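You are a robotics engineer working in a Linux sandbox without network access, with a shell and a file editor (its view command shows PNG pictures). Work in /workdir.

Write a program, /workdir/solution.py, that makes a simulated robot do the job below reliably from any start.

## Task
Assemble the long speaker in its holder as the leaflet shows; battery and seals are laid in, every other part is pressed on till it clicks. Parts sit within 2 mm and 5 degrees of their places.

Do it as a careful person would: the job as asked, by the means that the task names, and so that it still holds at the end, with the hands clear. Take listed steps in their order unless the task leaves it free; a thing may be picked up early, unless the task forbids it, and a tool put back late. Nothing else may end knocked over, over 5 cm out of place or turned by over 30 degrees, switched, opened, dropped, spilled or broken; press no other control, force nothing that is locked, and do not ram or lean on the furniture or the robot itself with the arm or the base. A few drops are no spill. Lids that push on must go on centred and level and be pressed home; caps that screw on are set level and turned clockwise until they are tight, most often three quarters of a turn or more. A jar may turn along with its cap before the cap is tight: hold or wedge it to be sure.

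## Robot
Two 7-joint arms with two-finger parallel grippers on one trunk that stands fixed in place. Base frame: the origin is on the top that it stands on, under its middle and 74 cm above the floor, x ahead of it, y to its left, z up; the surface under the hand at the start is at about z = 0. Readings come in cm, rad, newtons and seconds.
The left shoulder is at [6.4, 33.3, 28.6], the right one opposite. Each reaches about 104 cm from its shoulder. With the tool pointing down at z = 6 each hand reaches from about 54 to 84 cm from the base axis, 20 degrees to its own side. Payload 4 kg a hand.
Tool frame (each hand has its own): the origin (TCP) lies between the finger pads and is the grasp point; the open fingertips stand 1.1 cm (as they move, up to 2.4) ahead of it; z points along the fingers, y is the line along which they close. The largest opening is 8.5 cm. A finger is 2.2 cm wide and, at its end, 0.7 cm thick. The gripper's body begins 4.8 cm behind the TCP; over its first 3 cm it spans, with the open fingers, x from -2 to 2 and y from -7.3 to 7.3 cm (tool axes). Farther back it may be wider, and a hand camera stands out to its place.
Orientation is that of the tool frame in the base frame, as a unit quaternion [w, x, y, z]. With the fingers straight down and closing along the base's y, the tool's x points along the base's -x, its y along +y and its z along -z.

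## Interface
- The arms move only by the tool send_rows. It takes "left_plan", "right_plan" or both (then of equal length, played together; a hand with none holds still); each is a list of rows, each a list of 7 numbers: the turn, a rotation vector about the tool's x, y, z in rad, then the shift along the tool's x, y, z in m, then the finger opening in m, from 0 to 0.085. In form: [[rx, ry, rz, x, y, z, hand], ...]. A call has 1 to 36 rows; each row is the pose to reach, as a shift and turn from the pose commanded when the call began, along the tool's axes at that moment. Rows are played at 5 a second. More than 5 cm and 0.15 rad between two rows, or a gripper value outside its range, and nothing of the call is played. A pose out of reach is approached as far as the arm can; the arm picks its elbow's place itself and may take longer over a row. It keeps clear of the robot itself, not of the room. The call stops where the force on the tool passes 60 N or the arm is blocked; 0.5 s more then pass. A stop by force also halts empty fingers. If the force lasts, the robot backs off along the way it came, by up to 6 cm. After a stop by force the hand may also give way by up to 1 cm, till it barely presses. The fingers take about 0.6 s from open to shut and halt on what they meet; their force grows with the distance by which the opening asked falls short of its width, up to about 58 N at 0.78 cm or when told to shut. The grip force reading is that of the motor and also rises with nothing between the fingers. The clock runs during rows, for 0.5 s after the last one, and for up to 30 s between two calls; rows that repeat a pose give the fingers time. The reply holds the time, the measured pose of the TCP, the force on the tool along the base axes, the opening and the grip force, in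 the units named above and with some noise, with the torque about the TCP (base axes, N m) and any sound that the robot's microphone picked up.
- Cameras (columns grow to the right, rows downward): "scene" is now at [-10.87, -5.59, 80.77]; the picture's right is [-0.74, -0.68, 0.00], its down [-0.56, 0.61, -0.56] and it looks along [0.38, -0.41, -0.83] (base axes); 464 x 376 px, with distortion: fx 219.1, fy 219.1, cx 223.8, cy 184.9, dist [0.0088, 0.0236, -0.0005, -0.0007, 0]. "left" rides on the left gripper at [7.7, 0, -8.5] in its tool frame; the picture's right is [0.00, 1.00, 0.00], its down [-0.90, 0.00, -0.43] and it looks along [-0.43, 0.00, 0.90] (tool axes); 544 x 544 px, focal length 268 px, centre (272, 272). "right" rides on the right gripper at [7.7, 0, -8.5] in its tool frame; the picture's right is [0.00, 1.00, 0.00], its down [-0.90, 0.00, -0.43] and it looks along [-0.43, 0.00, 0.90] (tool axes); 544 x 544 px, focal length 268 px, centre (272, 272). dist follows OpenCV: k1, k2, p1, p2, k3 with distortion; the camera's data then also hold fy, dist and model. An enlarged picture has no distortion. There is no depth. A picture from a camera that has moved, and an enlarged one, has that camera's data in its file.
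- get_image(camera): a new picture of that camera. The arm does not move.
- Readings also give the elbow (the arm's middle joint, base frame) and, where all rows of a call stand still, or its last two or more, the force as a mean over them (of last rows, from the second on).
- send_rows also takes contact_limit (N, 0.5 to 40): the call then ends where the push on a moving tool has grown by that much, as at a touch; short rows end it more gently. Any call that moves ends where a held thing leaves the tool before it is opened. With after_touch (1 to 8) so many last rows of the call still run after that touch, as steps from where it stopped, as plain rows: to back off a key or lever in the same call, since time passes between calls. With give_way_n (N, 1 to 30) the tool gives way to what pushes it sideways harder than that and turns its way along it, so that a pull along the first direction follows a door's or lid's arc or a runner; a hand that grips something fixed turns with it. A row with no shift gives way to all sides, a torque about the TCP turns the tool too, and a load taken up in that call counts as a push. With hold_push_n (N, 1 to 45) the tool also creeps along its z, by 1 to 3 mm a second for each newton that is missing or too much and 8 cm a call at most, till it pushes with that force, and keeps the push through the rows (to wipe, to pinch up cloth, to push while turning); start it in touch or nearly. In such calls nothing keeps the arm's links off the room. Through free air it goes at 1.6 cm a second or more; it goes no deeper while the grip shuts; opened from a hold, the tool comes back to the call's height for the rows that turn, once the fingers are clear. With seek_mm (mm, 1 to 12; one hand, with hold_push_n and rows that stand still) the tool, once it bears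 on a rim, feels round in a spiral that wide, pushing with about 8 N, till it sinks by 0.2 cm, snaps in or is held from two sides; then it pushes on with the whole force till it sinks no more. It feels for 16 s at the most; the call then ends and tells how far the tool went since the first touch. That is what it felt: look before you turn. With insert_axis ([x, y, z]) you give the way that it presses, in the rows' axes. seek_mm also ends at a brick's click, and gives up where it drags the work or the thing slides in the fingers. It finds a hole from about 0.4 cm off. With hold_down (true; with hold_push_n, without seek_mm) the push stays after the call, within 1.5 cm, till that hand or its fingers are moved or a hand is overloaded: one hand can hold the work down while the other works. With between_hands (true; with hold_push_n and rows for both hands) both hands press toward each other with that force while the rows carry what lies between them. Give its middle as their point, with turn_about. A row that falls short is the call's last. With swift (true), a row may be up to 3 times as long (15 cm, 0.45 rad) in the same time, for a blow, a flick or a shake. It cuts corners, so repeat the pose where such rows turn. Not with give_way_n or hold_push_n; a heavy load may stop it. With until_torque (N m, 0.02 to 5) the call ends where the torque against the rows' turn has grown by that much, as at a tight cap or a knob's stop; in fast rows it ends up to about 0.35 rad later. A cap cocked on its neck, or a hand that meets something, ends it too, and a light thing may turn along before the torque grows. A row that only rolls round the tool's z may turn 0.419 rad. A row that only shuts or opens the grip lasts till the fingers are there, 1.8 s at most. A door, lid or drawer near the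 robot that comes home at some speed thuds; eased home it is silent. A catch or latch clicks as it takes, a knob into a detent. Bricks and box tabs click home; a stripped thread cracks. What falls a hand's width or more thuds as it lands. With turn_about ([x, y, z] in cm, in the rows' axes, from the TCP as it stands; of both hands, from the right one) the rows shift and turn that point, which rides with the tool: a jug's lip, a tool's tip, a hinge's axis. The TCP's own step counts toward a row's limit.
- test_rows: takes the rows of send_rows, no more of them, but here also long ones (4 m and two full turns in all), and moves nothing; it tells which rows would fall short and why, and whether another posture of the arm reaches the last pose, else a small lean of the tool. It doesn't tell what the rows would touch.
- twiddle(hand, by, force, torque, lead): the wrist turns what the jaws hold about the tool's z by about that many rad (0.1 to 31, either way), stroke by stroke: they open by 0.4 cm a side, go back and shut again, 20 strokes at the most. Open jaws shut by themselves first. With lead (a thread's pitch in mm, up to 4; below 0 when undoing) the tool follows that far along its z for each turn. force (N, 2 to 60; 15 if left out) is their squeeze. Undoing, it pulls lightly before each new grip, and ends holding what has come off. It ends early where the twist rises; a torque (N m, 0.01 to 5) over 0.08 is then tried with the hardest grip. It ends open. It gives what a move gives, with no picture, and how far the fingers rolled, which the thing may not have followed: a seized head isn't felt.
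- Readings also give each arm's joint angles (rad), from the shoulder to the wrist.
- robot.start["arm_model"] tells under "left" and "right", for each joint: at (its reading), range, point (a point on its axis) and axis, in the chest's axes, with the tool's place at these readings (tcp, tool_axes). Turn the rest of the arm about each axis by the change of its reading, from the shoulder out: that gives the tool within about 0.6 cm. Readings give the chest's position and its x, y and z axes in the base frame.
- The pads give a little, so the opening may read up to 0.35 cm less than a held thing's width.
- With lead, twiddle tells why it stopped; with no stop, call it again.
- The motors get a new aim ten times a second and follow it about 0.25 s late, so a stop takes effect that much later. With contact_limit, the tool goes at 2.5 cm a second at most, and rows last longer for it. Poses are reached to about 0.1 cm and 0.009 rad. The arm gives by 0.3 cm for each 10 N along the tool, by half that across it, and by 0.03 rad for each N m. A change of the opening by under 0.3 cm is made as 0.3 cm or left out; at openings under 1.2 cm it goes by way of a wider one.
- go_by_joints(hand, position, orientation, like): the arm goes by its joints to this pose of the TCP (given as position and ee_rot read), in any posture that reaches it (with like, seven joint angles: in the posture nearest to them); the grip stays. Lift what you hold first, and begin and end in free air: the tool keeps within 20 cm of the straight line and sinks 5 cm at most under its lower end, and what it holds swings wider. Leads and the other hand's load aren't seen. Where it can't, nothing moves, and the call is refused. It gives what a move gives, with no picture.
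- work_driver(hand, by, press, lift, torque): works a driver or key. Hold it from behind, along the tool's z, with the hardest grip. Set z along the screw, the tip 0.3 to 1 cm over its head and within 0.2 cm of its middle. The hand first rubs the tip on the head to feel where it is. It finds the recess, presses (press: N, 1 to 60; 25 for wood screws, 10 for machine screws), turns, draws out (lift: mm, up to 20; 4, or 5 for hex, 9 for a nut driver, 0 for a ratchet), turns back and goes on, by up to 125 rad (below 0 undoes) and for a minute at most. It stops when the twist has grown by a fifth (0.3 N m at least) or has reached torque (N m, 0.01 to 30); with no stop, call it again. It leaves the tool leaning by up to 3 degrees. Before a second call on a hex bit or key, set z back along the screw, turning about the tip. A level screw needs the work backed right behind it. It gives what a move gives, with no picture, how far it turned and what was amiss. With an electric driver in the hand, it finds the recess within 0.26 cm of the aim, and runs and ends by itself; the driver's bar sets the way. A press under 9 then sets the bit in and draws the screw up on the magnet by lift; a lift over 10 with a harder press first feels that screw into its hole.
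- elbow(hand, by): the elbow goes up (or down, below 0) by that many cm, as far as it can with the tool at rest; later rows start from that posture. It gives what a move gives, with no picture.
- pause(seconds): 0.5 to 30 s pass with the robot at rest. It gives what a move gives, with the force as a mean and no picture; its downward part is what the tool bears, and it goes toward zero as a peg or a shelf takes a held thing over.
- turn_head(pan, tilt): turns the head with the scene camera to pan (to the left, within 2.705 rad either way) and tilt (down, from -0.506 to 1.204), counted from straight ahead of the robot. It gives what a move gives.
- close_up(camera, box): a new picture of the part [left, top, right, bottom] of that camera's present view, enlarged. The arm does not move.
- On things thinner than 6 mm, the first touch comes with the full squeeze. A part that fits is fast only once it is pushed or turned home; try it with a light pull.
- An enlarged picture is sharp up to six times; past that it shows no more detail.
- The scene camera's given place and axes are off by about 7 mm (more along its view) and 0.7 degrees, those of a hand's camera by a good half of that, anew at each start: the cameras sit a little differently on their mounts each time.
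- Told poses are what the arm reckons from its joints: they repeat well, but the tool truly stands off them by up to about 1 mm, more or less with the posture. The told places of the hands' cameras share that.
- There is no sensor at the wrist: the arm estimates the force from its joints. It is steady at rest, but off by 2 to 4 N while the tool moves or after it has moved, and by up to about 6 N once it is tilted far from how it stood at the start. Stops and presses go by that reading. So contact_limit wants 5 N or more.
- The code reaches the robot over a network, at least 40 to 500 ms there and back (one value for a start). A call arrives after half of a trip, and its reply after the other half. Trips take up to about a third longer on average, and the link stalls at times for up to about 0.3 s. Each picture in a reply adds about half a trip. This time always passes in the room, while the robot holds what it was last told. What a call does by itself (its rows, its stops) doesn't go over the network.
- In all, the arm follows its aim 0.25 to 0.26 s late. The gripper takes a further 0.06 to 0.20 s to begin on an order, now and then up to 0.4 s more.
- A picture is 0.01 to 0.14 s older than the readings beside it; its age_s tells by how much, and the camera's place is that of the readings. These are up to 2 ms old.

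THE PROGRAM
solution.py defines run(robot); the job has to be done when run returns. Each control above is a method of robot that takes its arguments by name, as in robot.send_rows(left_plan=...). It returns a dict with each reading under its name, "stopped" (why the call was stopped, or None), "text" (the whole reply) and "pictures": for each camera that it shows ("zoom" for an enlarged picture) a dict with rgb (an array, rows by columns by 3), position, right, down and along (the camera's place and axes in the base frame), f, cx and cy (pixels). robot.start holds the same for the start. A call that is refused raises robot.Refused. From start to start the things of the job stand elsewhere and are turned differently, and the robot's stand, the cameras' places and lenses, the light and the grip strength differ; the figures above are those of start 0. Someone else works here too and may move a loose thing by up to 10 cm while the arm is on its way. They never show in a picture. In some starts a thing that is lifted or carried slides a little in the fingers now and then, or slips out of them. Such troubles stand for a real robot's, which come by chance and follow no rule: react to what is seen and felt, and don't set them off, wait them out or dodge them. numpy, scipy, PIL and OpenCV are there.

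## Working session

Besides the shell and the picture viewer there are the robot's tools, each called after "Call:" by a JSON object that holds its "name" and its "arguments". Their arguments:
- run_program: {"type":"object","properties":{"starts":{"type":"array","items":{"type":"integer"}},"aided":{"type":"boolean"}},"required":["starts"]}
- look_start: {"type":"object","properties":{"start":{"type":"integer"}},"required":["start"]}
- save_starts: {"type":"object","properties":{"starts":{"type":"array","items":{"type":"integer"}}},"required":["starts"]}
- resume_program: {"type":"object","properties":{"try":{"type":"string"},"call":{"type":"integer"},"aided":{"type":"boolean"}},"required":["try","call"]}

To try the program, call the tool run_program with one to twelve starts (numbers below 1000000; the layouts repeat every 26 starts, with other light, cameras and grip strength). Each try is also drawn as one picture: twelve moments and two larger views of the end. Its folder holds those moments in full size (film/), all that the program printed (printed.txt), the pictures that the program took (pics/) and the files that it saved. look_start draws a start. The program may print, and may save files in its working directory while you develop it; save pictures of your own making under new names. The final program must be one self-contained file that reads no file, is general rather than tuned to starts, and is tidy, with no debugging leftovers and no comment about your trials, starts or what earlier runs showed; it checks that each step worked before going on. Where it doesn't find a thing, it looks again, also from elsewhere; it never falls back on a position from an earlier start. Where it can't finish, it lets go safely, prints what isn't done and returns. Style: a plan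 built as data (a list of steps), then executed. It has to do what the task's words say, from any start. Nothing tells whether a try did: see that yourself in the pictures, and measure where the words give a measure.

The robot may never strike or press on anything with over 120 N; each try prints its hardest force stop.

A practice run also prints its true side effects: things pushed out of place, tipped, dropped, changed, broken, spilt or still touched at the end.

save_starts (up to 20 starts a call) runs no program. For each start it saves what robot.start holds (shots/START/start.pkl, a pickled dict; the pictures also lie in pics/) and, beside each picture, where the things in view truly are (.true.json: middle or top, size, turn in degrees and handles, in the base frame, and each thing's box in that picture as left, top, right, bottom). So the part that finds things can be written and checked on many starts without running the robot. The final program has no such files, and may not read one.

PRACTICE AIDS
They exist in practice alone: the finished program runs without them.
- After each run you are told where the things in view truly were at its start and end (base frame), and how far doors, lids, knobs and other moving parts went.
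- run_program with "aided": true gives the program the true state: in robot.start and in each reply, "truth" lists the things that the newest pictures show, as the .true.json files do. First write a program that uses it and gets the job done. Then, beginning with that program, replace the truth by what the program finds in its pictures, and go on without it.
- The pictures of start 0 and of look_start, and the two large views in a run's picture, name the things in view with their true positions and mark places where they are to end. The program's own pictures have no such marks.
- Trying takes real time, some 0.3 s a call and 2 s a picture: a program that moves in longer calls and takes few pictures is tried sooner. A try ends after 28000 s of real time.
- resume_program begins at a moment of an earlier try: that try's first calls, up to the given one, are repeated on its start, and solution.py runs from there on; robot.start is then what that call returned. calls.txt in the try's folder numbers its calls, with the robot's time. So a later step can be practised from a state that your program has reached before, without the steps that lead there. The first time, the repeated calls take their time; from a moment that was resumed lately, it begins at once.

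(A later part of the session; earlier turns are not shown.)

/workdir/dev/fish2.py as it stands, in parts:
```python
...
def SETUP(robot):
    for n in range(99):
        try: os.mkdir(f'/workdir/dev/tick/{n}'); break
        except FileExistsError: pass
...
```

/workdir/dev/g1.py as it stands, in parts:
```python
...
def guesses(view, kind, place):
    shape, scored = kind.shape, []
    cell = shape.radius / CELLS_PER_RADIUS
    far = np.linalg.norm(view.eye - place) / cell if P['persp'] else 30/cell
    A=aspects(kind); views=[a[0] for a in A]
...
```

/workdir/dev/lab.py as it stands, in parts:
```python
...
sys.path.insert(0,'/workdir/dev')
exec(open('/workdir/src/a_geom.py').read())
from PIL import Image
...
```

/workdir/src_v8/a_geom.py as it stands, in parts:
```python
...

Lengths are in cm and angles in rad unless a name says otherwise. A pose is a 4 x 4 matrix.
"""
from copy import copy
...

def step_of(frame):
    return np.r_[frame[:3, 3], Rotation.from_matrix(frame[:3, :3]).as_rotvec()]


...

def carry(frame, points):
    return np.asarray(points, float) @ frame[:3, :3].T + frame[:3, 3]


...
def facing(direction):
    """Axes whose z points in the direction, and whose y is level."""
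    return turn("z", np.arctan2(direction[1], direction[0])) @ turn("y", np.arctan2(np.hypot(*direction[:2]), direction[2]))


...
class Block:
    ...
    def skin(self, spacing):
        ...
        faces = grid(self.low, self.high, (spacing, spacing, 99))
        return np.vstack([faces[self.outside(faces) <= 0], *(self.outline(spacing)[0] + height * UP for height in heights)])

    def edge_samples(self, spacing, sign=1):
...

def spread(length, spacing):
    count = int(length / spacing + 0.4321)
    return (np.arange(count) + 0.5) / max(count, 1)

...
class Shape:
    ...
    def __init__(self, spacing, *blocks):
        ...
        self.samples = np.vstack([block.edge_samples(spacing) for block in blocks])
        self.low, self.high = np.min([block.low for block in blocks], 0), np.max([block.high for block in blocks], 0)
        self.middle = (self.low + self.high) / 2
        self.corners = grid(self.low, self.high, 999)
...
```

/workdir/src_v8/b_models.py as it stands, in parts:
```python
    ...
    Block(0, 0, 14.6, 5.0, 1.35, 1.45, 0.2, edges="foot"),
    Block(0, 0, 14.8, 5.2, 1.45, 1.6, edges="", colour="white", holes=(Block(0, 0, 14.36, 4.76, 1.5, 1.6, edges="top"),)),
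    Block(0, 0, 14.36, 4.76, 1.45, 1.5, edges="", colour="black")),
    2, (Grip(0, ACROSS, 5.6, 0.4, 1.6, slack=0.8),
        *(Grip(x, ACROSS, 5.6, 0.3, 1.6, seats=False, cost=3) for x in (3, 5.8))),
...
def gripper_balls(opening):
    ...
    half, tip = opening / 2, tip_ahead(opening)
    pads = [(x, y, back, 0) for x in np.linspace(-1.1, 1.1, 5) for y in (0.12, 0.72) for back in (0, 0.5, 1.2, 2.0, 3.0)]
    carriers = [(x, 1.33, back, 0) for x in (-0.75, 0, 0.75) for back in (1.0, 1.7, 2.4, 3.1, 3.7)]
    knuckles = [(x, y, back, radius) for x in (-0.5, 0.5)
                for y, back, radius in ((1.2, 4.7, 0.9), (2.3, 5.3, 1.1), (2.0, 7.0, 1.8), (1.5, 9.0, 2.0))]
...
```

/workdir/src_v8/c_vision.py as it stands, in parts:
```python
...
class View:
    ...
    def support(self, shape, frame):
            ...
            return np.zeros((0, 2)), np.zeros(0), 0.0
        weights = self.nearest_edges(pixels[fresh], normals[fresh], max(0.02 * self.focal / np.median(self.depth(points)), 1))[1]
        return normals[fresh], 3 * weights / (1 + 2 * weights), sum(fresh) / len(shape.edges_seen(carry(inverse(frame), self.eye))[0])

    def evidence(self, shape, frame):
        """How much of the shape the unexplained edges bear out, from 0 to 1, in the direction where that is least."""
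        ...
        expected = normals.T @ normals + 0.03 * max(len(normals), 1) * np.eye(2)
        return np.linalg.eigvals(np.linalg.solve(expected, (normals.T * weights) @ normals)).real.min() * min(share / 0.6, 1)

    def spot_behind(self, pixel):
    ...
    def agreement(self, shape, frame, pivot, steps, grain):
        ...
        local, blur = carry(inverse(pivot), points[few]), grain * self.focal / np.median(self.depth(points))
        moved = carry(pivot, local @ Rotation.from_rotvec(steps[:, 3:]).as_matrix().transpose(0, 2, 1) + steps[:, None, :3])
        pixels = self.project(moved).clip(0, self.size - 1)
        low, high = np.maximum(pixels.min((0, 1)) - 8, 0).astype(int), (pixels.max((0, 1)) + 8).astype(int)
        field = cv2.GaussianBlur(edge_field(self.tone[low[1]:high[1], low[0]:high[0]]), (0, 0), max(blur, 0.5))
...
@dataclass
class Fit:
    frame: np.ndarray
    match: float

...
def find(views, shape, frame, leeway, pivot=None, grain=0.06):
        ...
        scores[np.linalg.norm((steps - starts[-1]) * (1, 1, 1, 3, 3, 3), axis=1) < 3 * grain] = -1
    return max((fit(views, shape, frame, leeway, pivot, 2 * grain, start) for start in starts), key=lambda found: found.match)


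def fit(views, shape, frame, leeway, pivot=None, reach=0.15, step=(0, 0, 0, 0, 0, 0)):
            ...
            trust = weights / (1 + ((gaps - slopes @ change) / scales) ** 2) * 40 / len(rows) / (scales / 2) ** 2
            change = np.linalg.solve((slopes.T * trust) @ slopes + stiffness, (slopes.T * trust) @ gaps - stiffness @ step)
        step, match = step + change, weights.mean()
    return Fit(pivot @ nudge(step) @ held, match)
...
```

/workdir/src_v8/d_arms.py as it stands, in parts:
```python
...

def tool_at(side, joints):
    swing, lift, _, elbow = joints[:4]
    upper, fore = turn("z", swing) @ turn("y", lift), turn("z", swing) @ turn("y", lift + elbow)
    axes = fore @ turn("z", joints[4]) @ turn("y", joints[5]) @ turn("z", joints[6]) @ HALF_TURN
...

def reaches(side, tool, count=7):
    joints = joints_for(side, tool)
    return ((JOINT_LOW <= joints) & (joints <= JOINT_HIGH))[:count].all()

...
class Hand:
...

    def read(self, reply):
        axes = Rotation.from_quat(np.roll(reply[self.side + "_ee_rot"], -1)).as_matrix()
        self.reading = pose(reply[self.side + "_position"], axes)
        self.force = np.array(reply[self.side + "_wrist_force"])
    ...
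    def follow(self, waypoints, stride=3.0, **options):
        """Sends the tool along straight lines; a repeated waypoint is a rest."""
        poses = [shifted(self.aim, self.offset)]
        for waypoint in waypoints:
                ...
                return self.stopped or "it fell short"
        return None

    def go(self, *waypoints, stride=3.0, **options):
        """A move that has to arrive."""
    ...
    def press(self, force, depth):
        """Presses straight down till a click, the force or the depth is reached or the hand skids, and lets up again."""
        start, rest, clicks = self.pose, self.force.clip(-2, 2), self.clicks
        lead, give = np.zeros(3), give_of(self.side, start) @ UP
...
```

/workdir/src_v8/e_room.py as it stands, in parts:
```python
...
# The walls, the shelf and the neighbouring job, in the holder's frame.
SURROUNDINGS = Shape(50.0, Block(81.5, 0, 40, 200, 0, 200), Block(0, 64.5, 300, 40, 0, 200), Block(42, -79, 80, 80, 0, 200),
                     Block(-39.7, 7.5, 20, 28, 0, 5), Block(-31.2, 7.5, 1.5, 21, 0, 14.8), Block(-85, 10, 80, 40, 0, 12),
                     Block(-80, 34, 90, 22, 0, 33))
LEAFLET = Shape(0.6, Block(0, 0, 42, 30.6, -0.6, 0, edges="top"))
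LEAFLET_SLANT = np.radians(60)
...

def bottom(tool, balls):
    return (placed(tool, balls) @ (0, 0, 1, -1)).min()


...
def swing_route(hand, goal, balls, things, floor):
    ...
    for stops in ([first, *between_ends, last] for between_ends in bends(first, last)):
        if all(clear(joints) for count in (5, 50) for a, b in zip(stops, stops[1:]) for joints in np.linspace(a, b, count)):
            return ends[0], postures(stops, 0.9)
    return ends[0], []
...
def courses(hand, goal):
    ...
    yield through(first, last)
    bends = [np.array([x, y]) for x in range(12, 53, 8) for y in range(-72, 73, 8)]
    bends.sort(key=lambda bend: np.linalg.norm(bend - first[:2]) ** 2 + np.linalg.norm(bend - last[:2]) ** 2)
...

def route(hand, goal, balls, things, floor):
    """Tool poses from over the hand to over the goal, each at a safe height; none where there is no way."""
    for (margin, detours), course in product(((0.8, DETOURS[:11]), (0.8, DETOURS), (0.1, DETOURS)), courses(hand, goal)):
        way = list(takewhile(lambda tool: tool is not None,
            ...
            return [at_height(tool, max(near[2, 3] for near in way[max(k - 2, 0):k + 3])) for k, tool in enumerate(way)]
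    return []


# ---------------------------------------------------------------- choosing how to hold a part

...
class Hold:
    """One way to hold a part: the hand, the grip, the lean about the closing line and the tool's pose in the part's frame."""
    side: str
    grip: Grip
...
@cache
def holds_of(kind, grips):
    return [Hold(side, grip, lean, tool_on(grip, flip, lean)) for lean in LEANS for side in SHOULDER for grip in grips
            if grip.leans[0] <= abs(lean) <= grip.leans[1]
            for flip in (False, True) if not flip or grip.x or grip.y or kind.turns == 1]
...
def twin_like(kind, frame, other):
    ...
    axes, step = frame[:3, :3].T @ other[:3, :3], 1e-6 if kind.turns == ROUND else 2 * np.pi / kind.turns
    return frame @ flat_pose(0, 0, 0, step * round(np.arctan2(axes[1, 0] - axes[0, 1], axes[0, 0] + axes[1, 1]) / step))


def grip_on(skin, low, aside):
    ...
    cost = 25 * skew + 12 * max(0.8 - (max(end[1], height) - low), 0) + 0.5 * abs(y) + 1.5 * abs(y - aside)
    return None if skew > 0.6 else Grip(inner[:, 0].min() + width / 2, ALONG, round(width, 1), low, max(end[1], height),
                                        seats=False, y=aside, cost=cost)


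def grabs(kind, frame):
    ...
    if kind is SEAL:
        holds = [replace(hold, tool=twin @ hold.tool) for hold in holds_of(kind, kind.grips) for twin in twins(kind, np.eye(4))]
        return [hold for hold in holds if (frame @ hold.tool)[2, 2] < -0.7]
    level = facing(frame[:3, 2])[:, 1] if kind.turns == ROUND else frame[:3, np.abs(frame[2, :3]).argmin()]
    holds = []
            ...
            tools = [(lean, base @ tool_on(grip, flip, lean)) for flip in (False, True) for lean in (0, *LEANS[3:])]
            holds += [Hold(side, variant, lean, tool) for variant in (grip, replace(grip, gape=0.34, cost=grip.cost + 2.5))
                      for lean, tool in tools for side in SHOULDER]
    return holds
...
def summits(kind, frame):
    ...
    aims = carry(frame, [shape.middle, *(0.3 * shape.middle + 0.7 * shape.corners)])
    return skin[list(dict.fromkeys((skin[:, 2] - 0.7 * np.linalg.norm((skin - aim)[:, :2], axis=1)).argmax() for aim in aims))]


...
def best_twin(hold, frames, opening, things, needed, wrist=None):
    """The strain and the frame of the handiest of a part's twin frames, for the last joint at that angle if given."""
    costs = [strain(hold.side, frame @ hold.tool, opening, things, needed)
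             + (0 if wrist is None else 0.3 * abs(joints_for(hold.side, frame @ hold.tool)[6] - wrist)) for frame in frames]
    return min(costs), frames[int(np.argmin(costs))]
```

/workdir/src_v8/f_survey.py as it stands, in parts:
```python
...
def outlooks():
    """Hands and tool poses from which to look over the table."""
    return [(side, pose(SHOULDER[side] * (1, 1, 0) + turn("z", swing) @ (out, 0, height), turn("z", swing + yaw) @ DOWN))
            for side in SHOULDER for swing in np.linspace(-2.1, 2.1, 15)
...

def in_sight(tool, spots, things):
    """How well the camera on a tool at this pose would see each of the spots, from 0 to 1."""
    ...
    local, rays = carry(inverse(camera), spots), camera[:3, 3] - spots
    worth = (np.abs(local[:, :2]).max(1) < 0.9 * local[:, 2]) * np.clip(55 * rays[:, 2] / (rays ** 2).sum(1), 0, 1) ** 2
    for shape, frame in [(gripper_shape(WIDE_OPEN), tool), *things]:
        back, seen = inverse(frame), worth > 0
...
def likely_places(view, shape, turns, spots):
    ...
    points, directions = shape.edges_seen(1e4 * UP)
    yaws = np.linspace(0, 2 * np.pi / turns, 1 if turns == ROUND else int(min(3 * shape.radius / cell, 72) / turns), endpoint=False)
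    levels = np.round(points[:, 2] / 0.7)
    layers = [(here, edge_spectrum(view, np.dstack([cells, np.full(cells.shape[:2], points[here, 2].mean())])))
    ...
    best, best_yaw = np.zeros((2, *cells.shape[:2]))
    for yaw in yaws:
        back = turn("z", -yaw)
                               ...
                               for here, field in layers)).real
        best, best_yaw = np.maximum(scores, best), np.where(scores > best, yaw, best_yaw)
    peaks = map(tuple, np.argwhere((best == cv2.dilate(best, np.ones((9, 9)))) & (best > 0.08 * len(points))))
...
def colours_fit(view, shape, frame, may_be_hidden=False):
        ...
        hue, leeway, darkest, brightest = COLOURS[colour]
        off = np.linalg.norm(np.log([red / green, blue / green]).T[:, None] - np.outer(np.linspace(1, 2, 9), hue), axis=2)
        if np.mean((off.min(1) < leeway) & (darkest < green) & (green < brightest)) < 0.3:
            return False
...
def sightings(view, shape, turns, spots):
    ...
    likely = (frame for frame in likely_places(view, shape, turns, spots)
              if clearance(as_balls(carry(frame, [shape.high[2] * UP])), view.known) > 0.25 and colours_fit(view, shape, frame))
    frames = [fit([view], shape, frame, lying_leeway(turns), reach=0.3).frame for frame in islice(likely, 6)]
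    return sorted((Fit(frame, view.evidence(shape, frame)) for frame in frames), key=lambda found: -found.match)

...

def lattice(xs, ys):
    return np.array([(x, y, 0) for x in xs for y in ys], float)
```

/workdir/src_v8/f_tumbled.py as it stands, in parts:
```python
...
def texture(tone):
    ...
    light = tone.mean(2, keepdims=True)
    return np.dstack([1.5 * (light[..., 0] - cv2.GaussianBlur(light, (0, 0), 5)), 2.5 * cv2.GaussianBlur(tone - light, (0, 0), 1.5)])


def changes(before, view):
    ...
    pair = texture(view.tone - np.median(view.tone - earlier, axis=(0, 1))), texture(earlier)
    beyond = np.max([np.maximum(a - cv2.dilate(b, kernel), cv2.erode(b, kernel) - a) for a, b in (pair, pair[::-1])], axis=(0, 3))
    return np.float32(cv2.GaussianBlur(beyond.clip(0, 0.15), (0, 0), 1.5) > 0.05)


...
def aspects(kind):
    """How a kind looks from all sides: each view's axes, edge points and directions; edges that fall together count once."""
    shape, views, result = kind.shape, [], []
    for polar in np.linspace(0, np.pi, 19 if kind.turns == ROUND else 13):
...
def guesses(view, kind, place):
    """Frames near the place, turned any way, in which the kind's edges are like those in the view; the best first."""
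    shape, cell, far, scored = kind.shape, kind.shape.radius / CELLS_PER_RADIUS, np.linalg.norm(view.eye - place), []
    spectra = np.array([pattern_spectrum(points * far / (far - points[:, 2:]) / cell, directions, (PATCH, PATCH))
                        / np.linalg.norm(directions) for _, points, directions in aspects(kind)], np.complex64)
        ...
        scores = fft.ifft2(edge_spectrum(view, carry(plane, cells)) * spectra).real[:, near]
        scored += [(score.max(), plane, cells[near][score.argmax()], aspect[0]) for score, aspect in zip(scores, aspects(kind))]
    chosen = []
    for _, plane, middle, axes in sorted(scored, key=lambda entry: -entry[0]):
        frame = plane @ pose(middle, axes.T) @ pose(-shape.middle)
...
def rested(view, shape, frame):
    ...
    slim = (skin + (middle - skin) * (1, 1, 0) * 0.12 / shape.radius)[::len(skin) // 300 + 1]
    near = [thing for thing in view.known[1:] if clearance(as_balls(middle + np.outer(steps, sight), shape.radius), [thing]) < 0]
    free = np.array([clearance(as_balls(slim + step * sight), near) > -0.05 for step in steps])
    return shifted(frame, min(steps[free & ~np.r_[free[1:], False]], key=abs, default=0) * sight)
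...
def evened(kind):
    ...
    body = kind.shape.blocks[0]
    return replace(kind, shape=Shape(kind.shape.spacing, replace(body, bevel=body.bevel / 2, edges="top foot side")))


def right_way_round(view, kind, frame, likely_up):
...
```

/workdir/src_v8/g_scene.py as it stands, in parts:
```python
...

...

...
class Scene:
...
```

```bash
cd /workdir && cat dev/dbg.py; cat dev/smoke.py
```

```text
import pickle, time, os, sys, traceback
from PIL import Image
np.set_printoptions(precision=3,suppress=True,linewidth=200)
class Enough(BaseException): pass
LIMIT=[5]; COUNT=[0]; LOG=[None]; NCALL=[0]; LAST=[{}]; T0=time.time(); JOB=[None]
def log(*a):
    if LOG[0] is None: LOG[0]=open('log.txt','a',buffering=1)
    print(f'[{NCALL[0]}]',*a,file=LOG[0])
def kname(k): return k.name.replace(' ','_')
def shape_name(s):
    for k in KINDS:
        if k.shape is s: return kname(k)
    return {id(LEAFLET):'leaflet',id(SHELL_IN_HOLDER):'holder',id(HOLDER):'bare'}.get(id(s),'fingers' if isinstance(s,FingerEdges) else 'shell')
def keep(name,view,**kw):
    pickle.dump(dict(png=cv2.imencode('.png',view.rgb)[1],camera=view.camera,f=view.focal,c=view.centre+.5,tool=view.known[0][1] if view.known else None,
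        width=-1 if not view.known else round(2*(view.known[0][0].blocks[0].y-.35),1),**kw),open(name+'.pkl','wb'))
def state(job):
    s=job.scene
    return dict(loose=[(kname(p.kind),p.frame) for p in s.loose if not p.lost],done=[x.name for x in PLAN if x not in s.todo],shell=s.shell,bench=s.bench,leaf=[f for sh,f in s.furniture if sh is LEAFLET],
      hands={k:(h.mount_error,h.offset,h.opening) for k,h in job.hands.items()},working=job.hand.side if job.hand else None)
_find=find
def find(views,shape,frame,leeway,pivot=None,grain=.06):
    found=_find(views,shape,frame,leeway,pivot,grain); tag=sys._getframe(1).f_code.co_name
    if tag in('<listcomp>','<genexpr>'): tag=sys._getframe(2).f_code.co_name
    if tag in('locate','refined','realigned'): return found
    COUNT[0]+=1; name=f"{COUNT[0]:03d}_{tag}_{shape_name(shape)}"; view=views[0]
    log('FIND',name,'match %.2f'%found.match,step_of(inverse(frame)@found.frame),'at',found.frame[:3,3].round(2),round(np.degrees(yaw_of(found.frame))))
    draw(view,shape,found.frame,name)
    keep(name,view,before=frame,frame=found.frame,leeway=leeway,pivot=pivot,state=state(JOB[0]),match=found.match)
    return found
_locate=locate
def locate(view,kind,frame):
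    found=_locate(view,kind,frame); tag=sys._getframe(1).f_code.co_name
    if tag=='inspect' or tag=='take_stock' and found.match<.5:
        COUNT[0]+=1; name=f"{COUNT[0]:03d}_{tag}_{kname(kind)}"
        log('LOCATE',name,'match %.2f'%found.match,step_of(inverse(frame)@found.frame),'at',found.frame[:3,3].round(2),round(np.degrees(yaw_of(found.frame))))
        draw(view,kind.shape,found.frame,name); keep(name,view,before=frame,frame=found.frame,state=state(JOB[0]),match=found.match)
    return found
_identify=identify
def identify(view,kind,place,earlier=None,**k):
    t=time.time(); found=_identify(view,kind,place,earlier,**k); COUNT[0]+=1; name=f"{COUNT[0]:03d}_identify_{kname(kind)}"
    log('IDENT',name,'match %.2f'%found.match,'at',carry(found.frame,kind.shape.middle).round(2),'up',found.frame[2,:3].round(2),'tilt',round(np.degrees(tilt_of(found.frame))),'%.0fs'%(time.time()-t))
    tr=[(t['centre'],t.get('yaw'),t.get('tilt')) for t in LAST[0].get('truth') or [] if TRUE[kind.name] in t['name']]
    if tr: log('      truth',tr)
    draw(view,kind.shape,found.frame,name); keep(name,view,place=place,frame=found.frame,state=state(JOB[0]),match=found.match,truth=tr,mask=None if view.mask is None else cv2.imencode('.png',np.uint8(255*view.mask))[1],diff=sys._getframe(2).f_code.co_name=='search_holder')
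    return found
TRUE={'shell':'shell','battery':'battery pack','clip':'clip','board':'board','module':'module','baffle':'baffle','seal':'seal','driver':'driver','bass disc':'disc','button':'button','knob':'knob','grille':'grille'}
_changes=changes
def changes(before,view):
    r=_changes(before,view); COUNT[0]+=1; name=f'{COUNT[0]:03d}_changes'; keep(name+'_ref',before); keep(name+'_now',view,state=state(JOB[0]))
    im=(255*(view.rgb/255.)**.7*(.6+.4*r[...,None])).astype(np.uint8); Image.fromarray(im).save(name+'.jpg',quality=85); log('CHANGES',name,int(r.sum())); return r
_recognise=recognise
def recognise(view,kind,place):
    found=_recognise(view,kind,place); COUNT[0]+=1; name=f"{COUNT[0]:03d}_recognise_{kname(kind)}"
    log('RECOG',name,'match %.2f'%found.match,'at',found.frame[:3,3].round(2),round(np.degrees(yaw_of(found.frame))))
    draw(view,kind.shape,found.frame,name); keep(name,view,place=place,frame=found.frame,state=state(JOB[0]),match=found.match)
    return found
def draw(view,shape,frame,name):
    im=(255*(view.rgb/255.)**.7).astype(np.uint8)
    for u in view.edges(shape,frame)[1]: cv2.circle(im,(int(u[0]*16),int(u[1]*16)),10,(255,0,255),-1,cv2.LINE_AA,4)
    Image.fromarray(im).save(name+'.jpg',quality=85)
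_fit=fit
def fit(views,shape,frame,leeway,pivot=None,*a,**k):
    found=_fit(views,shape,frame,leeway,pivot,*a,**k); tag=sys._getframe(1).f_code.co_name
    if tag in('sight_held','<lambda>'): log('FIT ',tag,'match %.2f'%found.match,step_of(inverse(frame)@found.frame))
    return found
_sightings=sightings
def sightings(view,shape,turns,spots):
    r=_sightings(view,shape,turns,spots); r and r[0].match>.25 and log('  seen' if len(spots)>5 else '    zoom',shape_name(shape),' '.join('%.2f@%.1f,%.1f,%.1f'%(f.match,*f.frame[:3,3]) for f in r[:4])); return r
_round=Hand.look_round
def look_round(self):
    v=_round(self); COUNT[0]+=1; name=f'{COUNT[0]:03d}_round'; keep(name,v,state=state(JOB[0])); Image.fromarray(v.rgb).save(name+'.jpg',quality=85); log('ROUND',name,self.side,self.pose[:3,3].round()); return v
Hand.look_round=look_round
_read=Hand.read
def read(self,reply):
    _read(self,reply); f=sys._getframe(1); names=[]
    while f and len(names)<5:
        if f.f_code.co_name not in('play','g','<listcomp>'): names.append(f.f_code.co_name)
        f=f.f_back
    who=[n for n in names if n not in('follow','go','set_opening','rise','wrapped')]
    log('  ',self.side[0],names[0],who[0] if who else '',self.pose[:3,3].round(2),'F',self.force.round(0),'w',self.width,'g',reply[self.side+'_grip_force'],'t',reply['clock'],'j3 %.2f'%self.joints[2],reply.get('heard') or '',(self.stopped or '').replace('the force on the tool changed by as much as was asked','TOUCH').split('; the commanded')[0][:110])
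    if JOB[0] and JOB[0].scene.shell is not None and self.side+'_elbow' in reply:
        el=np.array(reply[self.side+'_elbow']); wr=self.reading[:3,3]-WRIST_TO_TOOL*self.reading[:3,2]
        c=clearance(as_balls(np.vstack([np.linspace(SHOULDER[self.side],el,6)[2:],np.linspace(el,wr,5)[1:]]),6.0),JOB[0].scene.furniture[1:])
        if c<1.0: log('ARMNEAR %.1f'%c,el.round())
Hand.read=read
_swing=Hand.swing_to
def swing_to(self,joints):
    d=joints-self.joints; t0=self.robot.clock; c0=time.process_time()-self.robot.cpu; p0=self.reading[:3,3]; j0=self.joints
    try: return _swing(self,joints)
    finally: log('SWING',self.side[0],'%.2f %.2f'%(np.abs(d[:6]).max(),abs(d[6])),'%.1f'%(self.robot.clock-t0-min(c0,30)),'cpu %.1f'%c0,j0.round(3).tolist(),joints.round(3).tolist(),'held' if self.part else 'w%.1f'%self.width)
Hand.swing_to=swing_to
def wrap(name,show):
    f=getattr(Job,name)
    def wrapped(self,*a,**k):
        log(name.upper(),show(self,*a,**k))
        try: return f(self,*a,**k)
        except Trouble as e:
            if name in('install','recover'): log('TROUBLE',e)
            if name=='install' and ('to be found' in str(e) or 'no hand can' in str(e) or 'drawn aside' in str(e) or 'no longer' in str(e)):
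                LAST[0]['n']=LAST[0].get('n',0)+1
                if LAST[0]['n']>LIMIT[0]: raise Enough('lost')
            raise
        except Exception:
            if name in('install','recover'): log('BUG',traceback.format_exc()[-1500:]); print('BUG',traceback.format_exc()[-300:])
            raise
    setattr(Job,name,wrapped)
def save(job,step):
    if len(PLAN)-len(job.scene.todo)>=UNTIL: raise Enough('enough')
    LAST[0]['n']=0; pickle.dump(state(job),open(f'state_{NCALL[0]}.pkl','wb')); return step.name+f' real {time.time()-T0:.0f}'
wrap('perform',save); wrap('install',lambda j,s,p,c:s.name+(' IN SEAT' if p else '')); wrap('recover',lambda j,s,c:'')
def show_way(j,w):
    h=w.hold; g=h.grip; t=w.frame@h.tool
    return f'{kname(w.part.kind)} {w.part.middle.round(1)} tilt {np.degrees(tilt_of(w.frame)):.0f} {h.side} lean {np.degrees(h.lean):.0f} w {g.width:.1f} low {g.low:.2f} gcost {g.cost:.1f} cost {w.cost:.1f} close {t[:3,1].round(2)}'+('' if w.spot is None else f' -> spot {w.spot[:3,3].round(1)} tilt {np.degrees(tilt_of(w.spot)):.0f}')
wrap('inspect',show_way); wrap('drag',lambda j,p:'')
wrap('lay_down',lambda j,s:f'{s[:3,3].round(1)} tilt {np.degrees(np.arccos(min(1,s[2,2]))):.0f}'); wrap('lower',lambda j,s,g:g[:3,3].round(2))
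_choose=Job.choose
def choose(j,s):
    t=time.time()
    try: return _choose(j,s)
    finally: log('choose took %.1f'%(time.time()-t))
Job.choose=choose
DROPS={}; CURRENT=[None]
_travel=Job.travel
def travel(j,hand,goal):
    todo=DROPS.get((CURRENT[0] or j.scene.todo[0]).name) if hand.part and sys._getframe(1).f_code.co_name=='aim_at_seat' else None
    if not todo: return _travel(j,hand,goal)
    where,height,tip=todo.pop(0)
    if where=='here': hand.rise(height)
    else:
        _travel(j,hand,goal); hand.go(shifted(hand.pose,j.scene.shell[:3,:3]@np.array([*where,height])),stride=1)
    if tip: hand.go(hand.pose@pose(axes=turn('y',tip)))
    log('DROP',where,height,hand.part.frame[:3,3].round(1)); w=hand.opening; part=hand.part; hand.part=None
    hand.set_opening(hand.width+1.5); hand.part=part; hand.set_opening(w); raise Trouble('test drop')
Job.travel=travel
_seat=Job.sight_seat
def sight_seat(j,s): r=_seat(j,s); log('SEAT aside %.2f above %.2f'%r[1:]); return r
Job.sight_seat=sight_seat
_init=Job.__init__
def init(self,robot): _init(self,robot); JOB[0]=self
Job.__init__=init
class Counted:
    def __init__(s,r): s.r=r; s.start=r.start; s.Refused=r.Refused; s.clock=0; s.cpu=time.process_time()
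    def __getattr__(s,k):
        f=getattr(s.r,k)
        def g(**kw):
            NCALL[0]+=1
            try: r=f(**kw)
            except s.Refused as e: log('REFUSED',k,str(e)[:200],np.round(kw.get('position',0),1),np.round(kw.get('like',0),2)); raise
            s.clock=r.get('clock',s.clock); s.cpu=time.process_time()
            if k=='close_up': LAST[0]['truth']=r.get('truth')
            if k=='close_up' and r.get('heard'): log('   heard',r['heard'])
            return r
        return g
BYNAME={**{k.name:k for k in KINDS},**{kname(k):k for k in KINDS}}
def load_state(job,d):
    s=job.scene; s.loose=[Part(BYNAME[k],f) for k,f in d["loose"] if k in BYNAME]; s.done+=tuple(PLAN[:d['done']] if isinstance(d['done'],int) else [x for x in PLAN if x.name in d['done']]); s.shell=d['shell']; s.bench=d['bench']
    s.furniture+=[(SURROUNDINGS,s.bench)]+[(LEAFLET,f) for f in d['leaf']]; job.hand=job.hands[d['working']]
    for k,v in d['hands'].items(): h=job.hands[k]; h.mount_error,h.offset,h.opening=v
    job.spots=s.table_spots(); job.unseen=np.ones(len(job.spots))
RESUME=None; FALLEN=None; UNTIL=99; SETUP=None
_run=run
def run(robot):
    if callable(SETUP): SETUP(robot)
    if RESUME:
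        d=pickle.load(open(RESUME,'rb')); d=d.get('state',d)
        NCALL[0]=FALLEN or int(RESUME.split('_')[-1][:-4]); Job.find_workplace=lambda job: load_state(job,d)
        if FALLEN:
            _put=Job.put_in
            def put_in(job,step):
                Job.put_in=_put; h=job.hand; h.opening=h.width
                p=min(job.scene.parts(step.kind),key=lambda p:gap(p.frame,h.pose)); p.lost=True; p.frame=h.pose; raise Trouble('resumed after a fall')
            Job.put_in=put_in
    try: _run(Counted(robot))
    except Enough as e: print(e)
    except Exception: print(traceback.format_exc()[-900:])
    print('real',round(time.time()-T0),'calls',NCALL[0])
_perform=Job.perform
Job.perform=lambda j,s: None if s in j.scene.done else _perform(j,s)
# a fake robot that only plays the first calls, to catch slips in the logging
import runpy,pickle,os,numpy as np
os.chdir('/tmp'); m=runpy.run_path('/workdir/solution.py'); st=pickle.load(open('/workdir/shots/3/start.pkl','rb'))
class R:
    start=st
    class Refused(Exception): pass
    def __getattr__(s,k):
        def f(**kw):
            if k=='close_up': raise KeyboardInterrupt
            return dict(st)
        return f
try: m['run'](R())
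except KeyboardInterrupt: print('reached the first picture')
print(open('/tmp/log.txt').read()[-700:]); os.remove('/tmp/log.txt')
```

```bash
cd /workdir && cat > /tmp/t1.py <<'EOF'
import sys; sys.path.insert(0,'/workdir/dev')
from sub import sub, between

# ---- a_geom
f='src/a_geom.py'
sub(f,'''Lengths are in cm and angles in rad unless a name says otherwise. A pose is a 4 x 4 matrix.
"""''','''PLAN lists the steps as data, and run() performs them in turn. Things are found by fitting the edges of simple shapes
to the hand cameras' pictures. For each step a part is taken, sighted in the fingers over its seat, lowered by feel
and pressed; the step counts once its click is heard or, for a part that is only laid in, once it is seen in its seat.
A part that was moved or has slipped is looked for again, and set upright if it has fallen over.

Lengths are in cm and angles in rad unless a name says otherwise. A pose is a 4 x 4 matrix.
"""''')
sub(f,'''    return turn("z", np.arctan2(direction[1], direction[0])) @ turn("y", np.arctan2(np.hypot(*direction[:2]), direction[2]))
''','''    x, y, z = direction
    return turn("z", np.arctan2(y, x)) @ turn("y", np.arctan2(np.hypot(x, y), z))
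''')
sub(f,'''        return np.vstack([faces[self.outside(faces) <= 0], *(self.outline(spacing)[0] + height * UP for height in heights)])
''','''        outline = self.outline(spacing)[0]
        return np.vstack([faces[self.outside(faces) <= 0], *(outline + height * UP for height in heights)])
''')
sub(f,'''        self.low, self.high = np.min([block.low for block in blocks], 0), np.max([block.high for block in blocks], 0)
''','''        self.low = np.min([block.low for block in blocks], 0)
        self.high = np.max([block.high for block in blocks], 0)
''')
sub(f,'''def carry(frame, points):
''','''def carry(frame, points):
    """Points that are given in the frame, as seen from outside it."""
''')
sub(f,'''def step_of(frame):
''','''def step_of(frame):
    """The step (x, y, z, rotation vector) for a pose."""
''')
sub(f,'''def spread(length, spacing):
''','''def spread(length, spacing):
    """Shares of a length that lie about the spacing apart."""
''')

# ---- b_models
f='src/b_models.py'
sub(f,'''    Block(0, 0, 14.8, 5.2, 1.45, 1.6, edges="", colour="white", holes=(Block(0, 0, 14.36, 4.76, 1.5, 1.6, edges="top"),)),
''','''    Block(0, 0, 14.8, 5.2, 1.45, 1.6, edges="", colour="white",
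          holes=(Block(0, 0, 14.36, 4.76, 1.5, 1.6, edges="top"),)),
''')
sub(f,'''    pads = [(x, y, back, 0) for x in np.linspace(-1.1, 1.1, 5) for y in (0.12, 0.72) for back in (0, 0.5, 1.2, 2.0, 3.0)]
''','''    pads = [(x, y, back, 0) for x in np.linspace(-1.1, 1.1, 5) for y in (0.12, 0.72)
            for back in (0, 0.5, 1.2, 2.0, 3.0)]
''')

# ---- c_vision
f='src/c_vision.py'
between(f,'''        weights = self.nearest_edges(pixels[fresh]''','''    def evidence(''','''        reach = max(0.02 * self.focal / np.median(self.depth(points)), 1)
        weights = self.nearest_edges(pixels[fresh], normals[fresh], reach)[1]
        expected = len(shape.edges_seen(carry(inverse(frame), self.eye))[0])
        return normals[fresh], 3 * weights / (1 + 2 * weights), sum(fresh) / expected

''')
sub(f,'''        return np.linalg.eigvals(np.linalg.solve(expected, (normals.T * weights) @ normals)).real.min() * min(share / 0.6, 1)
''','''        borne_out = np.linalg.solve(expected, (normals.T * weights) @ normals)
        return np.linalg.eigvals(borne_out).real.min() * min(share / 0.6, 1)
''')
sub(f,'''        moved = carry(pivot, local @ Rotation.from_rotvec(steps[:, 3:]).as_matrix().transpose(0, 2, 1) + steps[:, None, :3])
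        pixels = self.project(moved).clip(0, self.size - 1)
''','''        turns = Rotation.from_rotvec(steps[:, 3:]).as_matrix().transpose(0, 2, 1)
        pixels = self.project(carry(pivot, local @ turns + steps[:, None, :3])).clip(0, self.size - 1)
''')
sub(f,'''    return max((fit(views, shape, frame, leeway, pivot, 2 * grain, start) for start in starts), key=lambda found: found.match)
''','''    fits = [fit(views, shape, frame, leeway, pivot, 2 * grain, start) for start in starts]
    return max(fits, key=lambda found: found.match)
''')
sub(f,'''            change = np.linalg.solve((slopes.T * trust) @ slopes + stiffness, (slopes.T * trust) @ gaps - stiffness @ step)
''','''            weighted = slopes.T * trust
            change = np.linalg.solve(weighted @ slopes + stiffness, weighted @ gaps - stiffness @ step)
''')
sub(f,'''class Fit:
''','''class Fit:
    """Where a shape was found, and how well the picture matches it there (0 to 1)."""
''')

# ---- d_arms
f='src/d_arms.py'
sub(f,'''        """Presses straight down till a click, the force or the depth is reached or the hand skids, and lets up again."""
''','''        """Presses straight down till a click, the force or the depth is reached or the hand skids; then lets up."""
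''')
sub(f,'''def tool_at(side, joints):
''','''def tool_at(side, joints):
    """The tool's pose at these joint angles."""
''')
sub(f,'''def reaches(side, tool, count=7):
''','''def reaches(side, tool, count=7):
    """Whether so many joints, from the shoulder out, stay within their ranges at the tool pose."""
''')
sub(f,'''    def read(self, reply):
''','''    def read(self, reply):
        """Takes over the readings of a reply."""
''')
sub(f,'''        """Sends the tool along straight lines; a repeated waypoint is a rest."""
''','''        """Sends the tool along straight lines, resting at a repeated waypoint; tells why it failed, if it did."""
''')

# ---- e_room
f='src/e_room.py'
between(f,'SURROUNDINGS = Shape(','LEAFLET = Shape(','''SURROUNDINGS = Shape(50.0, Block(81.5, 0, 40, 200, 0, 200), Block(0, 64.5, 300, 40, 0, 200),
                     Block(42, -79, 80, 80, 0, 200), Block(-39.7, 7.5, 20, 28, 0, 5),
                     Block(-31.2, 7.5, 1.5, 21, 0, 14.8), Block(-85, 10, 80, 40, 0, 12), Block(-80, 34, 90, 22, 0, 33))
''')
sub(f,'''        if all(clear(joints) for count in (5, 50) for a, b in zip(stops, stops[1:]) for joints in np.linspace(a, b, count)):
''','''        legs = list(zip(stops, stops[1:]))
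        if all(clear(joints) for count in (5, 50) for leg in legs for joints in np.linspace(*leg, count)):
''')
between(f,'''    bends = [np.array([x, y])''','''def route(''','''    corners = [np.array([x, y]) for x in range(12, 53, 8) for y in range(-72, 73, 8)]
    corners.sort(key=lambda corner: np.linalg.norm(corner - first[:2]) ** 2 + np.linalg.norm(corner - last[:2]) ** 2)
    for corner in corners[:50]:
        yield through(first, np.r_[corner, 0.5], last)
        yield through(first, np.r_[corner, 0], np.r_[corner, 1], last)


''')
between(f,'''    for (margin, detours), course in product(''','''    return []


# ---------------------------------------------------------------- choosing''','''    demands = (0.8, DETOURS[:11]), (0.8, DETOURS), (0.1, DETOURS)
    for (margin, detours), course in product(demands, courses(hand, goal)):
        safe = (safe_height(hand.side, tool, balls, things, floor, margin, detours) for tool in course)
        way = list(takewhile(lambda tool: tool is not None, safe))
        if len(way) == len(course):
            return [at_height(tool, max(near[2, 3] for near in way[max(k - 2, 0):k + 3])) for k, tool in enumerate(way)]
''')
sub(f,'''    """One way to hold a part: the hand, the grip, the lean about the closing line and the tool's pose in the part's frame."""
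''','''    """One way to hold a part: hand, grip, lean about the closing line, and the tool's pose in the part's frame."""
''')
sub(f,'''    return frame @ flat_pose(0, 0, 0, step * round(np.arctan2(axes[1, 0] - axes[0, 1], axes[0, 0] + axes[1, 1]) / step))
''','''    angle = np.arctan2(axes[1, 0] - axes[0, 1], axes[0, 0] + axes[1, 1])
    return frame @ flat_pose(0, 0, 0, step * round(angle / step))
''')
sub(f,'''    return None if skew > 0.6 else Grip(inner[:, 0].min() + width / 2, ALONG, round(width, 1), low, max(end[1], height),
                                        seats=False, y=aside, cost=cost)
''','''    if skew > 0.6:
        return None
    middle, high = inner[:, 0].min() + width / 2, max(end[1], height)
    return Grip(middle, ALONG, round(width, 1), low, high, seats=False, y=aside, cost=cost)
''')
sub(f,'''        holds = [replace(hold, tool=twin @ hold.tool) for hold in holds_of(kind, kind.grips) for twin in twins(kind, np.eye(4))]
''','''        holds = [replace(hold, tool=twin @ hold.tool)
                 for hold in holds_of(kind, kind.grips) for twin in twins(kind, np.eye(4))]
''')
sub(f,'''            holds += [Hold(side, variant, lean, tool) for variant in (grip, replace(grip, gape=0.34, cost=grip.cost + 2.5))
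''','''            narrow = replace(grip, gape=0.34, cost=grip.cost + 2.5)
            holds += [Hold(side, variant, lean, tool) for variant in (grip, narrow)
''')
sub(f,'''    return skin[list(dict.fromkeys((skin[:, 2] - 0.7 * np.linalg.norm((skin - aim)[:, :2], axis=1)).argmax() for aim in aims))]
''','''    best = ((skin[:, 2] - 0.7 * np.linalg.norm((skin - aim)[:, :2], axis=1)).argmax() for aim in aims)
    return skin[list(dict.fromkeys(best))]
''')
between(f,'''    costs = [strain(hold.side, frame @ hold.tool''','''    return min(costs)''','''    def cost_of(tool):
        twist = 0 if wrist is None else abs(joints_for(hold.side, tool)[6] - wrist)
        return strain(hold.side, tool, opening, things, needed) + 0.3 * twist

    costs = [cost_of(frame @ hold.tool) for frame in frames]
''')
sub(f,'''def bottom(tool, balls):
''','''def bottom(tool, balls):
    """How high over the table the lowest of the hand's balls is."""
''')
sub(f,'''def holds_of(kind, grips):
''','''def holds_of(kind, grips):
    """Every hold that either hand can make of these grips on an upright part."""
''')

# ---- f_survey
f='src/f_survey.py'
between(f,'''    return [(side, pose(SHOULDER[side] * (1, 1, 0)''','''def in_sight(''','''    spans = (27, 26), (27, 38), (37, 38), (44, 24), (54, 20)
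    return [(side, pose(foot * (1, 1, 0) + turn("z", swing) @ (out, 0, height), turn("z", swing + yaw) @ DOWN))
            for side, foot in SHOULDER.items() for swing in np.linspace(-2.1, 2.1, 15)
            for out, height in spans for yaw in (np.pi, 2.1, -2.1, 1.2, -1.2)]


''')
sub(f,'''    worth = (np.abs(local[:, :2]).max(1) < 0.9 * local[:, 2]) * np.clip(55 * rays[:, 2] / (rays ** 2).sum(1), 0, 1) ** 2
''','''    in_picture = np.abs(local[:, :2]).max(1) < 0.9 * local[:, 2]
    worth = in_picture * np.clip(55 * rays[:, 2] / (rays ** 2).sum(1), 0, 1) ** 2
''')
sub(f,'''    yaws = np.linspace(0, 2 * np.pi / turns, 1 if turns == ROUND else int(min(3 * shape.radius / cell, 72) / turns), endpoint=False)
''','''    count = 1 if turns == ROUND else int(min(3 * shape.radius / cell, 72) / turns)
''')
between(f,'''    for yaw in yaws:''','''        best, best_yaw = np.maximum''','''    for yaw in np.linspace(0, 2 * np.pi / turns, count, endpoint=False):
        back = turn("z", -yaw)
        spectra = (field * pattern_spectrum(points[here] @ back / cell, directions[here] @ back, field.shape)
                   for here, field in layers)
        scores = fft.ifft2(sum(spectra)).real
''')
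sub(f,'''        off = np.linalg.norm(np.log([red / green, blue / green]).T[:, None] - np.outer(np.linspace(1, 2, 9), hue), axis=2)
''','''        hues = np.log([red / green, blue / green]).T
        off = np.linalg.norm(hues[:, None] - np.outer(np.linspace(1, 2, 9), hue), axis=2)
''')
sub(f,'''              if clearance(as_balls(carry(frame, [shape.high[2] * UP])), view.known) > 0.25 and colours_fit(view, shape, frame))
''','''              if clearance(as_balls(carry(frame, [shape.high[2] * UP])), view.known) > 0.25
              and colours_fit(view, shape, frame))
''')
sub(f,'''def lattice(xs, ys):
''','''def lattice(xs, ys):
    """Points on the table at each x and y."""
''')

# ---- f_tumbled
f='src/f_tumbled.py'
sub(f,'''    return np.dstack([1.5 * (light[..., 0] - cv2.GaussianBlur(light, (0, 0), 5)), 2.5 * cv2.GaussianBlur(tone - light, (0, 0), 1.5)])
''','''    detail = light[..., 0] - cv2.GaussianBlur(light, (0, 0), 5)
    return np.dstack([1.5 * detail, 2.5 * cv2.GaussianBlur(tone - light, (0, 0), 1.5)])
''')
sub(f,'''    beyond = np.max([np.maximum(a - cv2.dilate(b, kernel), cv2.erode(b, kernel) - a) for a, b in (pair, pair[::-1])], axis=(0, 3))
''','''    beyond = np.max([np.maximum(a - cv2.dilate(b, kernel), cv2.erode(b, kernel) - a) for a, b in (pair, pair[::-1])],
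                    axis=(0, 3))
''')
sub(f,'''    """How a kind looks from all sides: each view's axes, edge points and directions; edges that fall together count once."""
''','''    """How a kind looks from all sides: each view's axes, edge points and directions; coinciding edges count once."""
''')
sub(f,'''    shape, cell, far, scored = kind.shape, kind.shape.radius / CELLS_PER_RADIUS, np.linalg.norm(view.eye - place), []
''','''    shape, scored = kind.shape, []
    cell, far = shape.radius / CELLS_PER_RADIUS, np.linalg.norm(view.eye - place)
''')
sub(f,'''        scored += [(score.max(), plane, cells[near][score.argmax()], aspect[0]) for score, aspect in zip(scores, aspects(kind))]
''','''        scored += [(score.max(), plane, cells[near][score.argmax()], aspect[0])
                   for score, aspect in zip(scores, aspects(kind))]
''')
sub(f,'''    near = [thing for thing in view.known[1:] if clearance(as_balls(middle + np.outer(steps, sight), shape.radius), [thing]) < 0]
''','''    swept = as_balls(middle + np.outer(steps, sight), shape.radius)
    near = [thing for thing in view.known[1:] if clearance(swept, [thing]) < 0]
''')
sub(f,'''    return replace(kind, shape=Shape(kind.shape.spacing, replace(body, bevel=body.bevel / 2, edges="top foot side")))
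''','''    even = replace(body, bevel=body.bevel / 2, edges="top foot side")
    return replace(kind, shape=Shape(kind.shape.spacing, even))
''')
sub(f,'''    """The frame of a domed part or that turned over: a rounded end is shaded differently at its rim, a flat one is not."""
''','''    """A domed part's frame or that turned over: a rounded end is shaded differently at its rim, a flat one is not."""
''')
sub(f,'''    tones, places = (values.reshape(4, 16, 6, 3).mean(2) for values in (sample(view.tone, view.project(carry(facing_eye, rings))), rings))
''','''    tones = sample(view.tone, view.project(carry(facing_eye, rings)))
    tones, places = (values.reshape(4, 16, 6, 3).mean(2) for values in (tones, rings))
''')
sub(f,'''    frames = [recognise(view, kind, place).frame, *(refined(view, shape, frame) for frame in islice(guesses(view, kind, place), 7))]
''','''    frames = [recognise(view, kind, place).frame]
    frames += [refined(view, shape, frame) for frame in islice(guesses(view, kind, place), 7)]
''')

# ---- g_scene
f='src/g_scene.py'
sub(f,'''        places = carry(self.bench, lattice(range(-24, 41, 4), range(-24, 21, 4)))
        for place in sorted(places, key=lambda place: np.linalg.norm(place - [part.middle, self.shell[:3, 3]], axis=1).sum()):
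''','''        places = carry(self.bench, lattice(range(-24, 41, 4), range(-24, 21, 4)))
        ends = np.array([part.middle, self.shell[:3, 3]])
        for place in sorted(places, key=lambda place: np.linalg.norm(place - ends, axis=1).sum()):
''')
sub(f,'''        """For each place on the table, the nearest first, the frames in which the part has that much room in that lie."""
''','''        """For each place on the table, the nearest first, the frames in which the part has that room in that lie."""
''')
between(f,'''        for frames in chain(self.free_frames''','''        return None

    def round_about''','''
        def handy(hold, frames):
            return hold is None or best_twin(hold, frames, hold.grip.width + 1.0, things, 0.8)[0] < 1.5

        def effort(frame):
            return np.abs(joints_for(first.side, frame @ first.tool) - start).max()

        for frames in chain(self.free_frames(part, lie, 2.8), self.free_frames(part, lie, 1.2)):
            for frame in sorted(frames, key=effort):
                alike = twins(part.kind, frame) if tilt_of(lie) < UPRIGHT else [frame]
                if handy(first, [frame]) and handy(second, alike):
                    return frame
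''')
between(f,'''        holds = sorted((hold for hold in holds if straddles''','''    def seat_strain(''','''        holds = sorted((hold for hold in holds if straddles(kind, part.frame, hold)), key=lambda hold: hold.cost)[:60]
        hands = [(hold.cost, placed(part.frame @ hold.tool, gripper_balls(hold.grip.opening))) for hold in holds]
        for yaw in yaw_of(self.shell) + np.arange(0, 2 * np.pi, np.pi / 8):
            shifts = np.outer(np.arange(0.25, 5.1, 0.25), turn("z", yaw)[:, 0])
            free = list(takewhile(lambda shift: clearance(as_balls(skin + shift), things) > touching, shifts))
            for shift in free[::-3]:
                costs = (cost + 30 * max(0.2 - clearance(balls + np.r_[shift, 0], things), 0) for cost, balls in hands)
                yield shift, min(costs, default=0)

''')
sub(f,'''    def seat_strain(self, hold, step, part, wrist=None):
''','''    def seat_strain(self, hold, step, part, wrist=None):
        """The strain of seating the part in that hold, and the handiest of the seat's twin frames."""
''')
sub(f,'''        frames = twins(step.kind, self.shell @ pose(step.seat + hold.grip.drop * UP))[:1 if hold.grip.slide else None]
''','''        seat = self.shell @ pose(step.seat + hold.grip.drop * UP)
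        frames = twins(step.kind, seat)[:1 if hold.grip.slide else None]
''')
sub(f,'''    def things(self, without=None):
''','''    def things(self, without=None):
        """All that is known, as (shape, frame) pairs."""
''')
sub(f,'''    def missing(self, kind):
''','''    def missing(self, kind):
        """Whether the steps still to do need more parts of this kind than have been seen."""
''')
sub(f,'''REGRIP_COST, CLEARING_COST = 5.0, 20.0
UPRIGHT''','''UPRIGHT''')
EOF
python /tmp/t1.py && awk 'length>120 {print FILENAME":"FNR": "length}' src/[a-g]*.py; grep -n "bends" src/*.py
```

```text
src/c_vision.py:197: 121
src/e_room.py:77:def bends(first, last):
src/e_room.py:101:    for stops in ([first, *between_ends, last] for between_ends in bends(first, last)):
```

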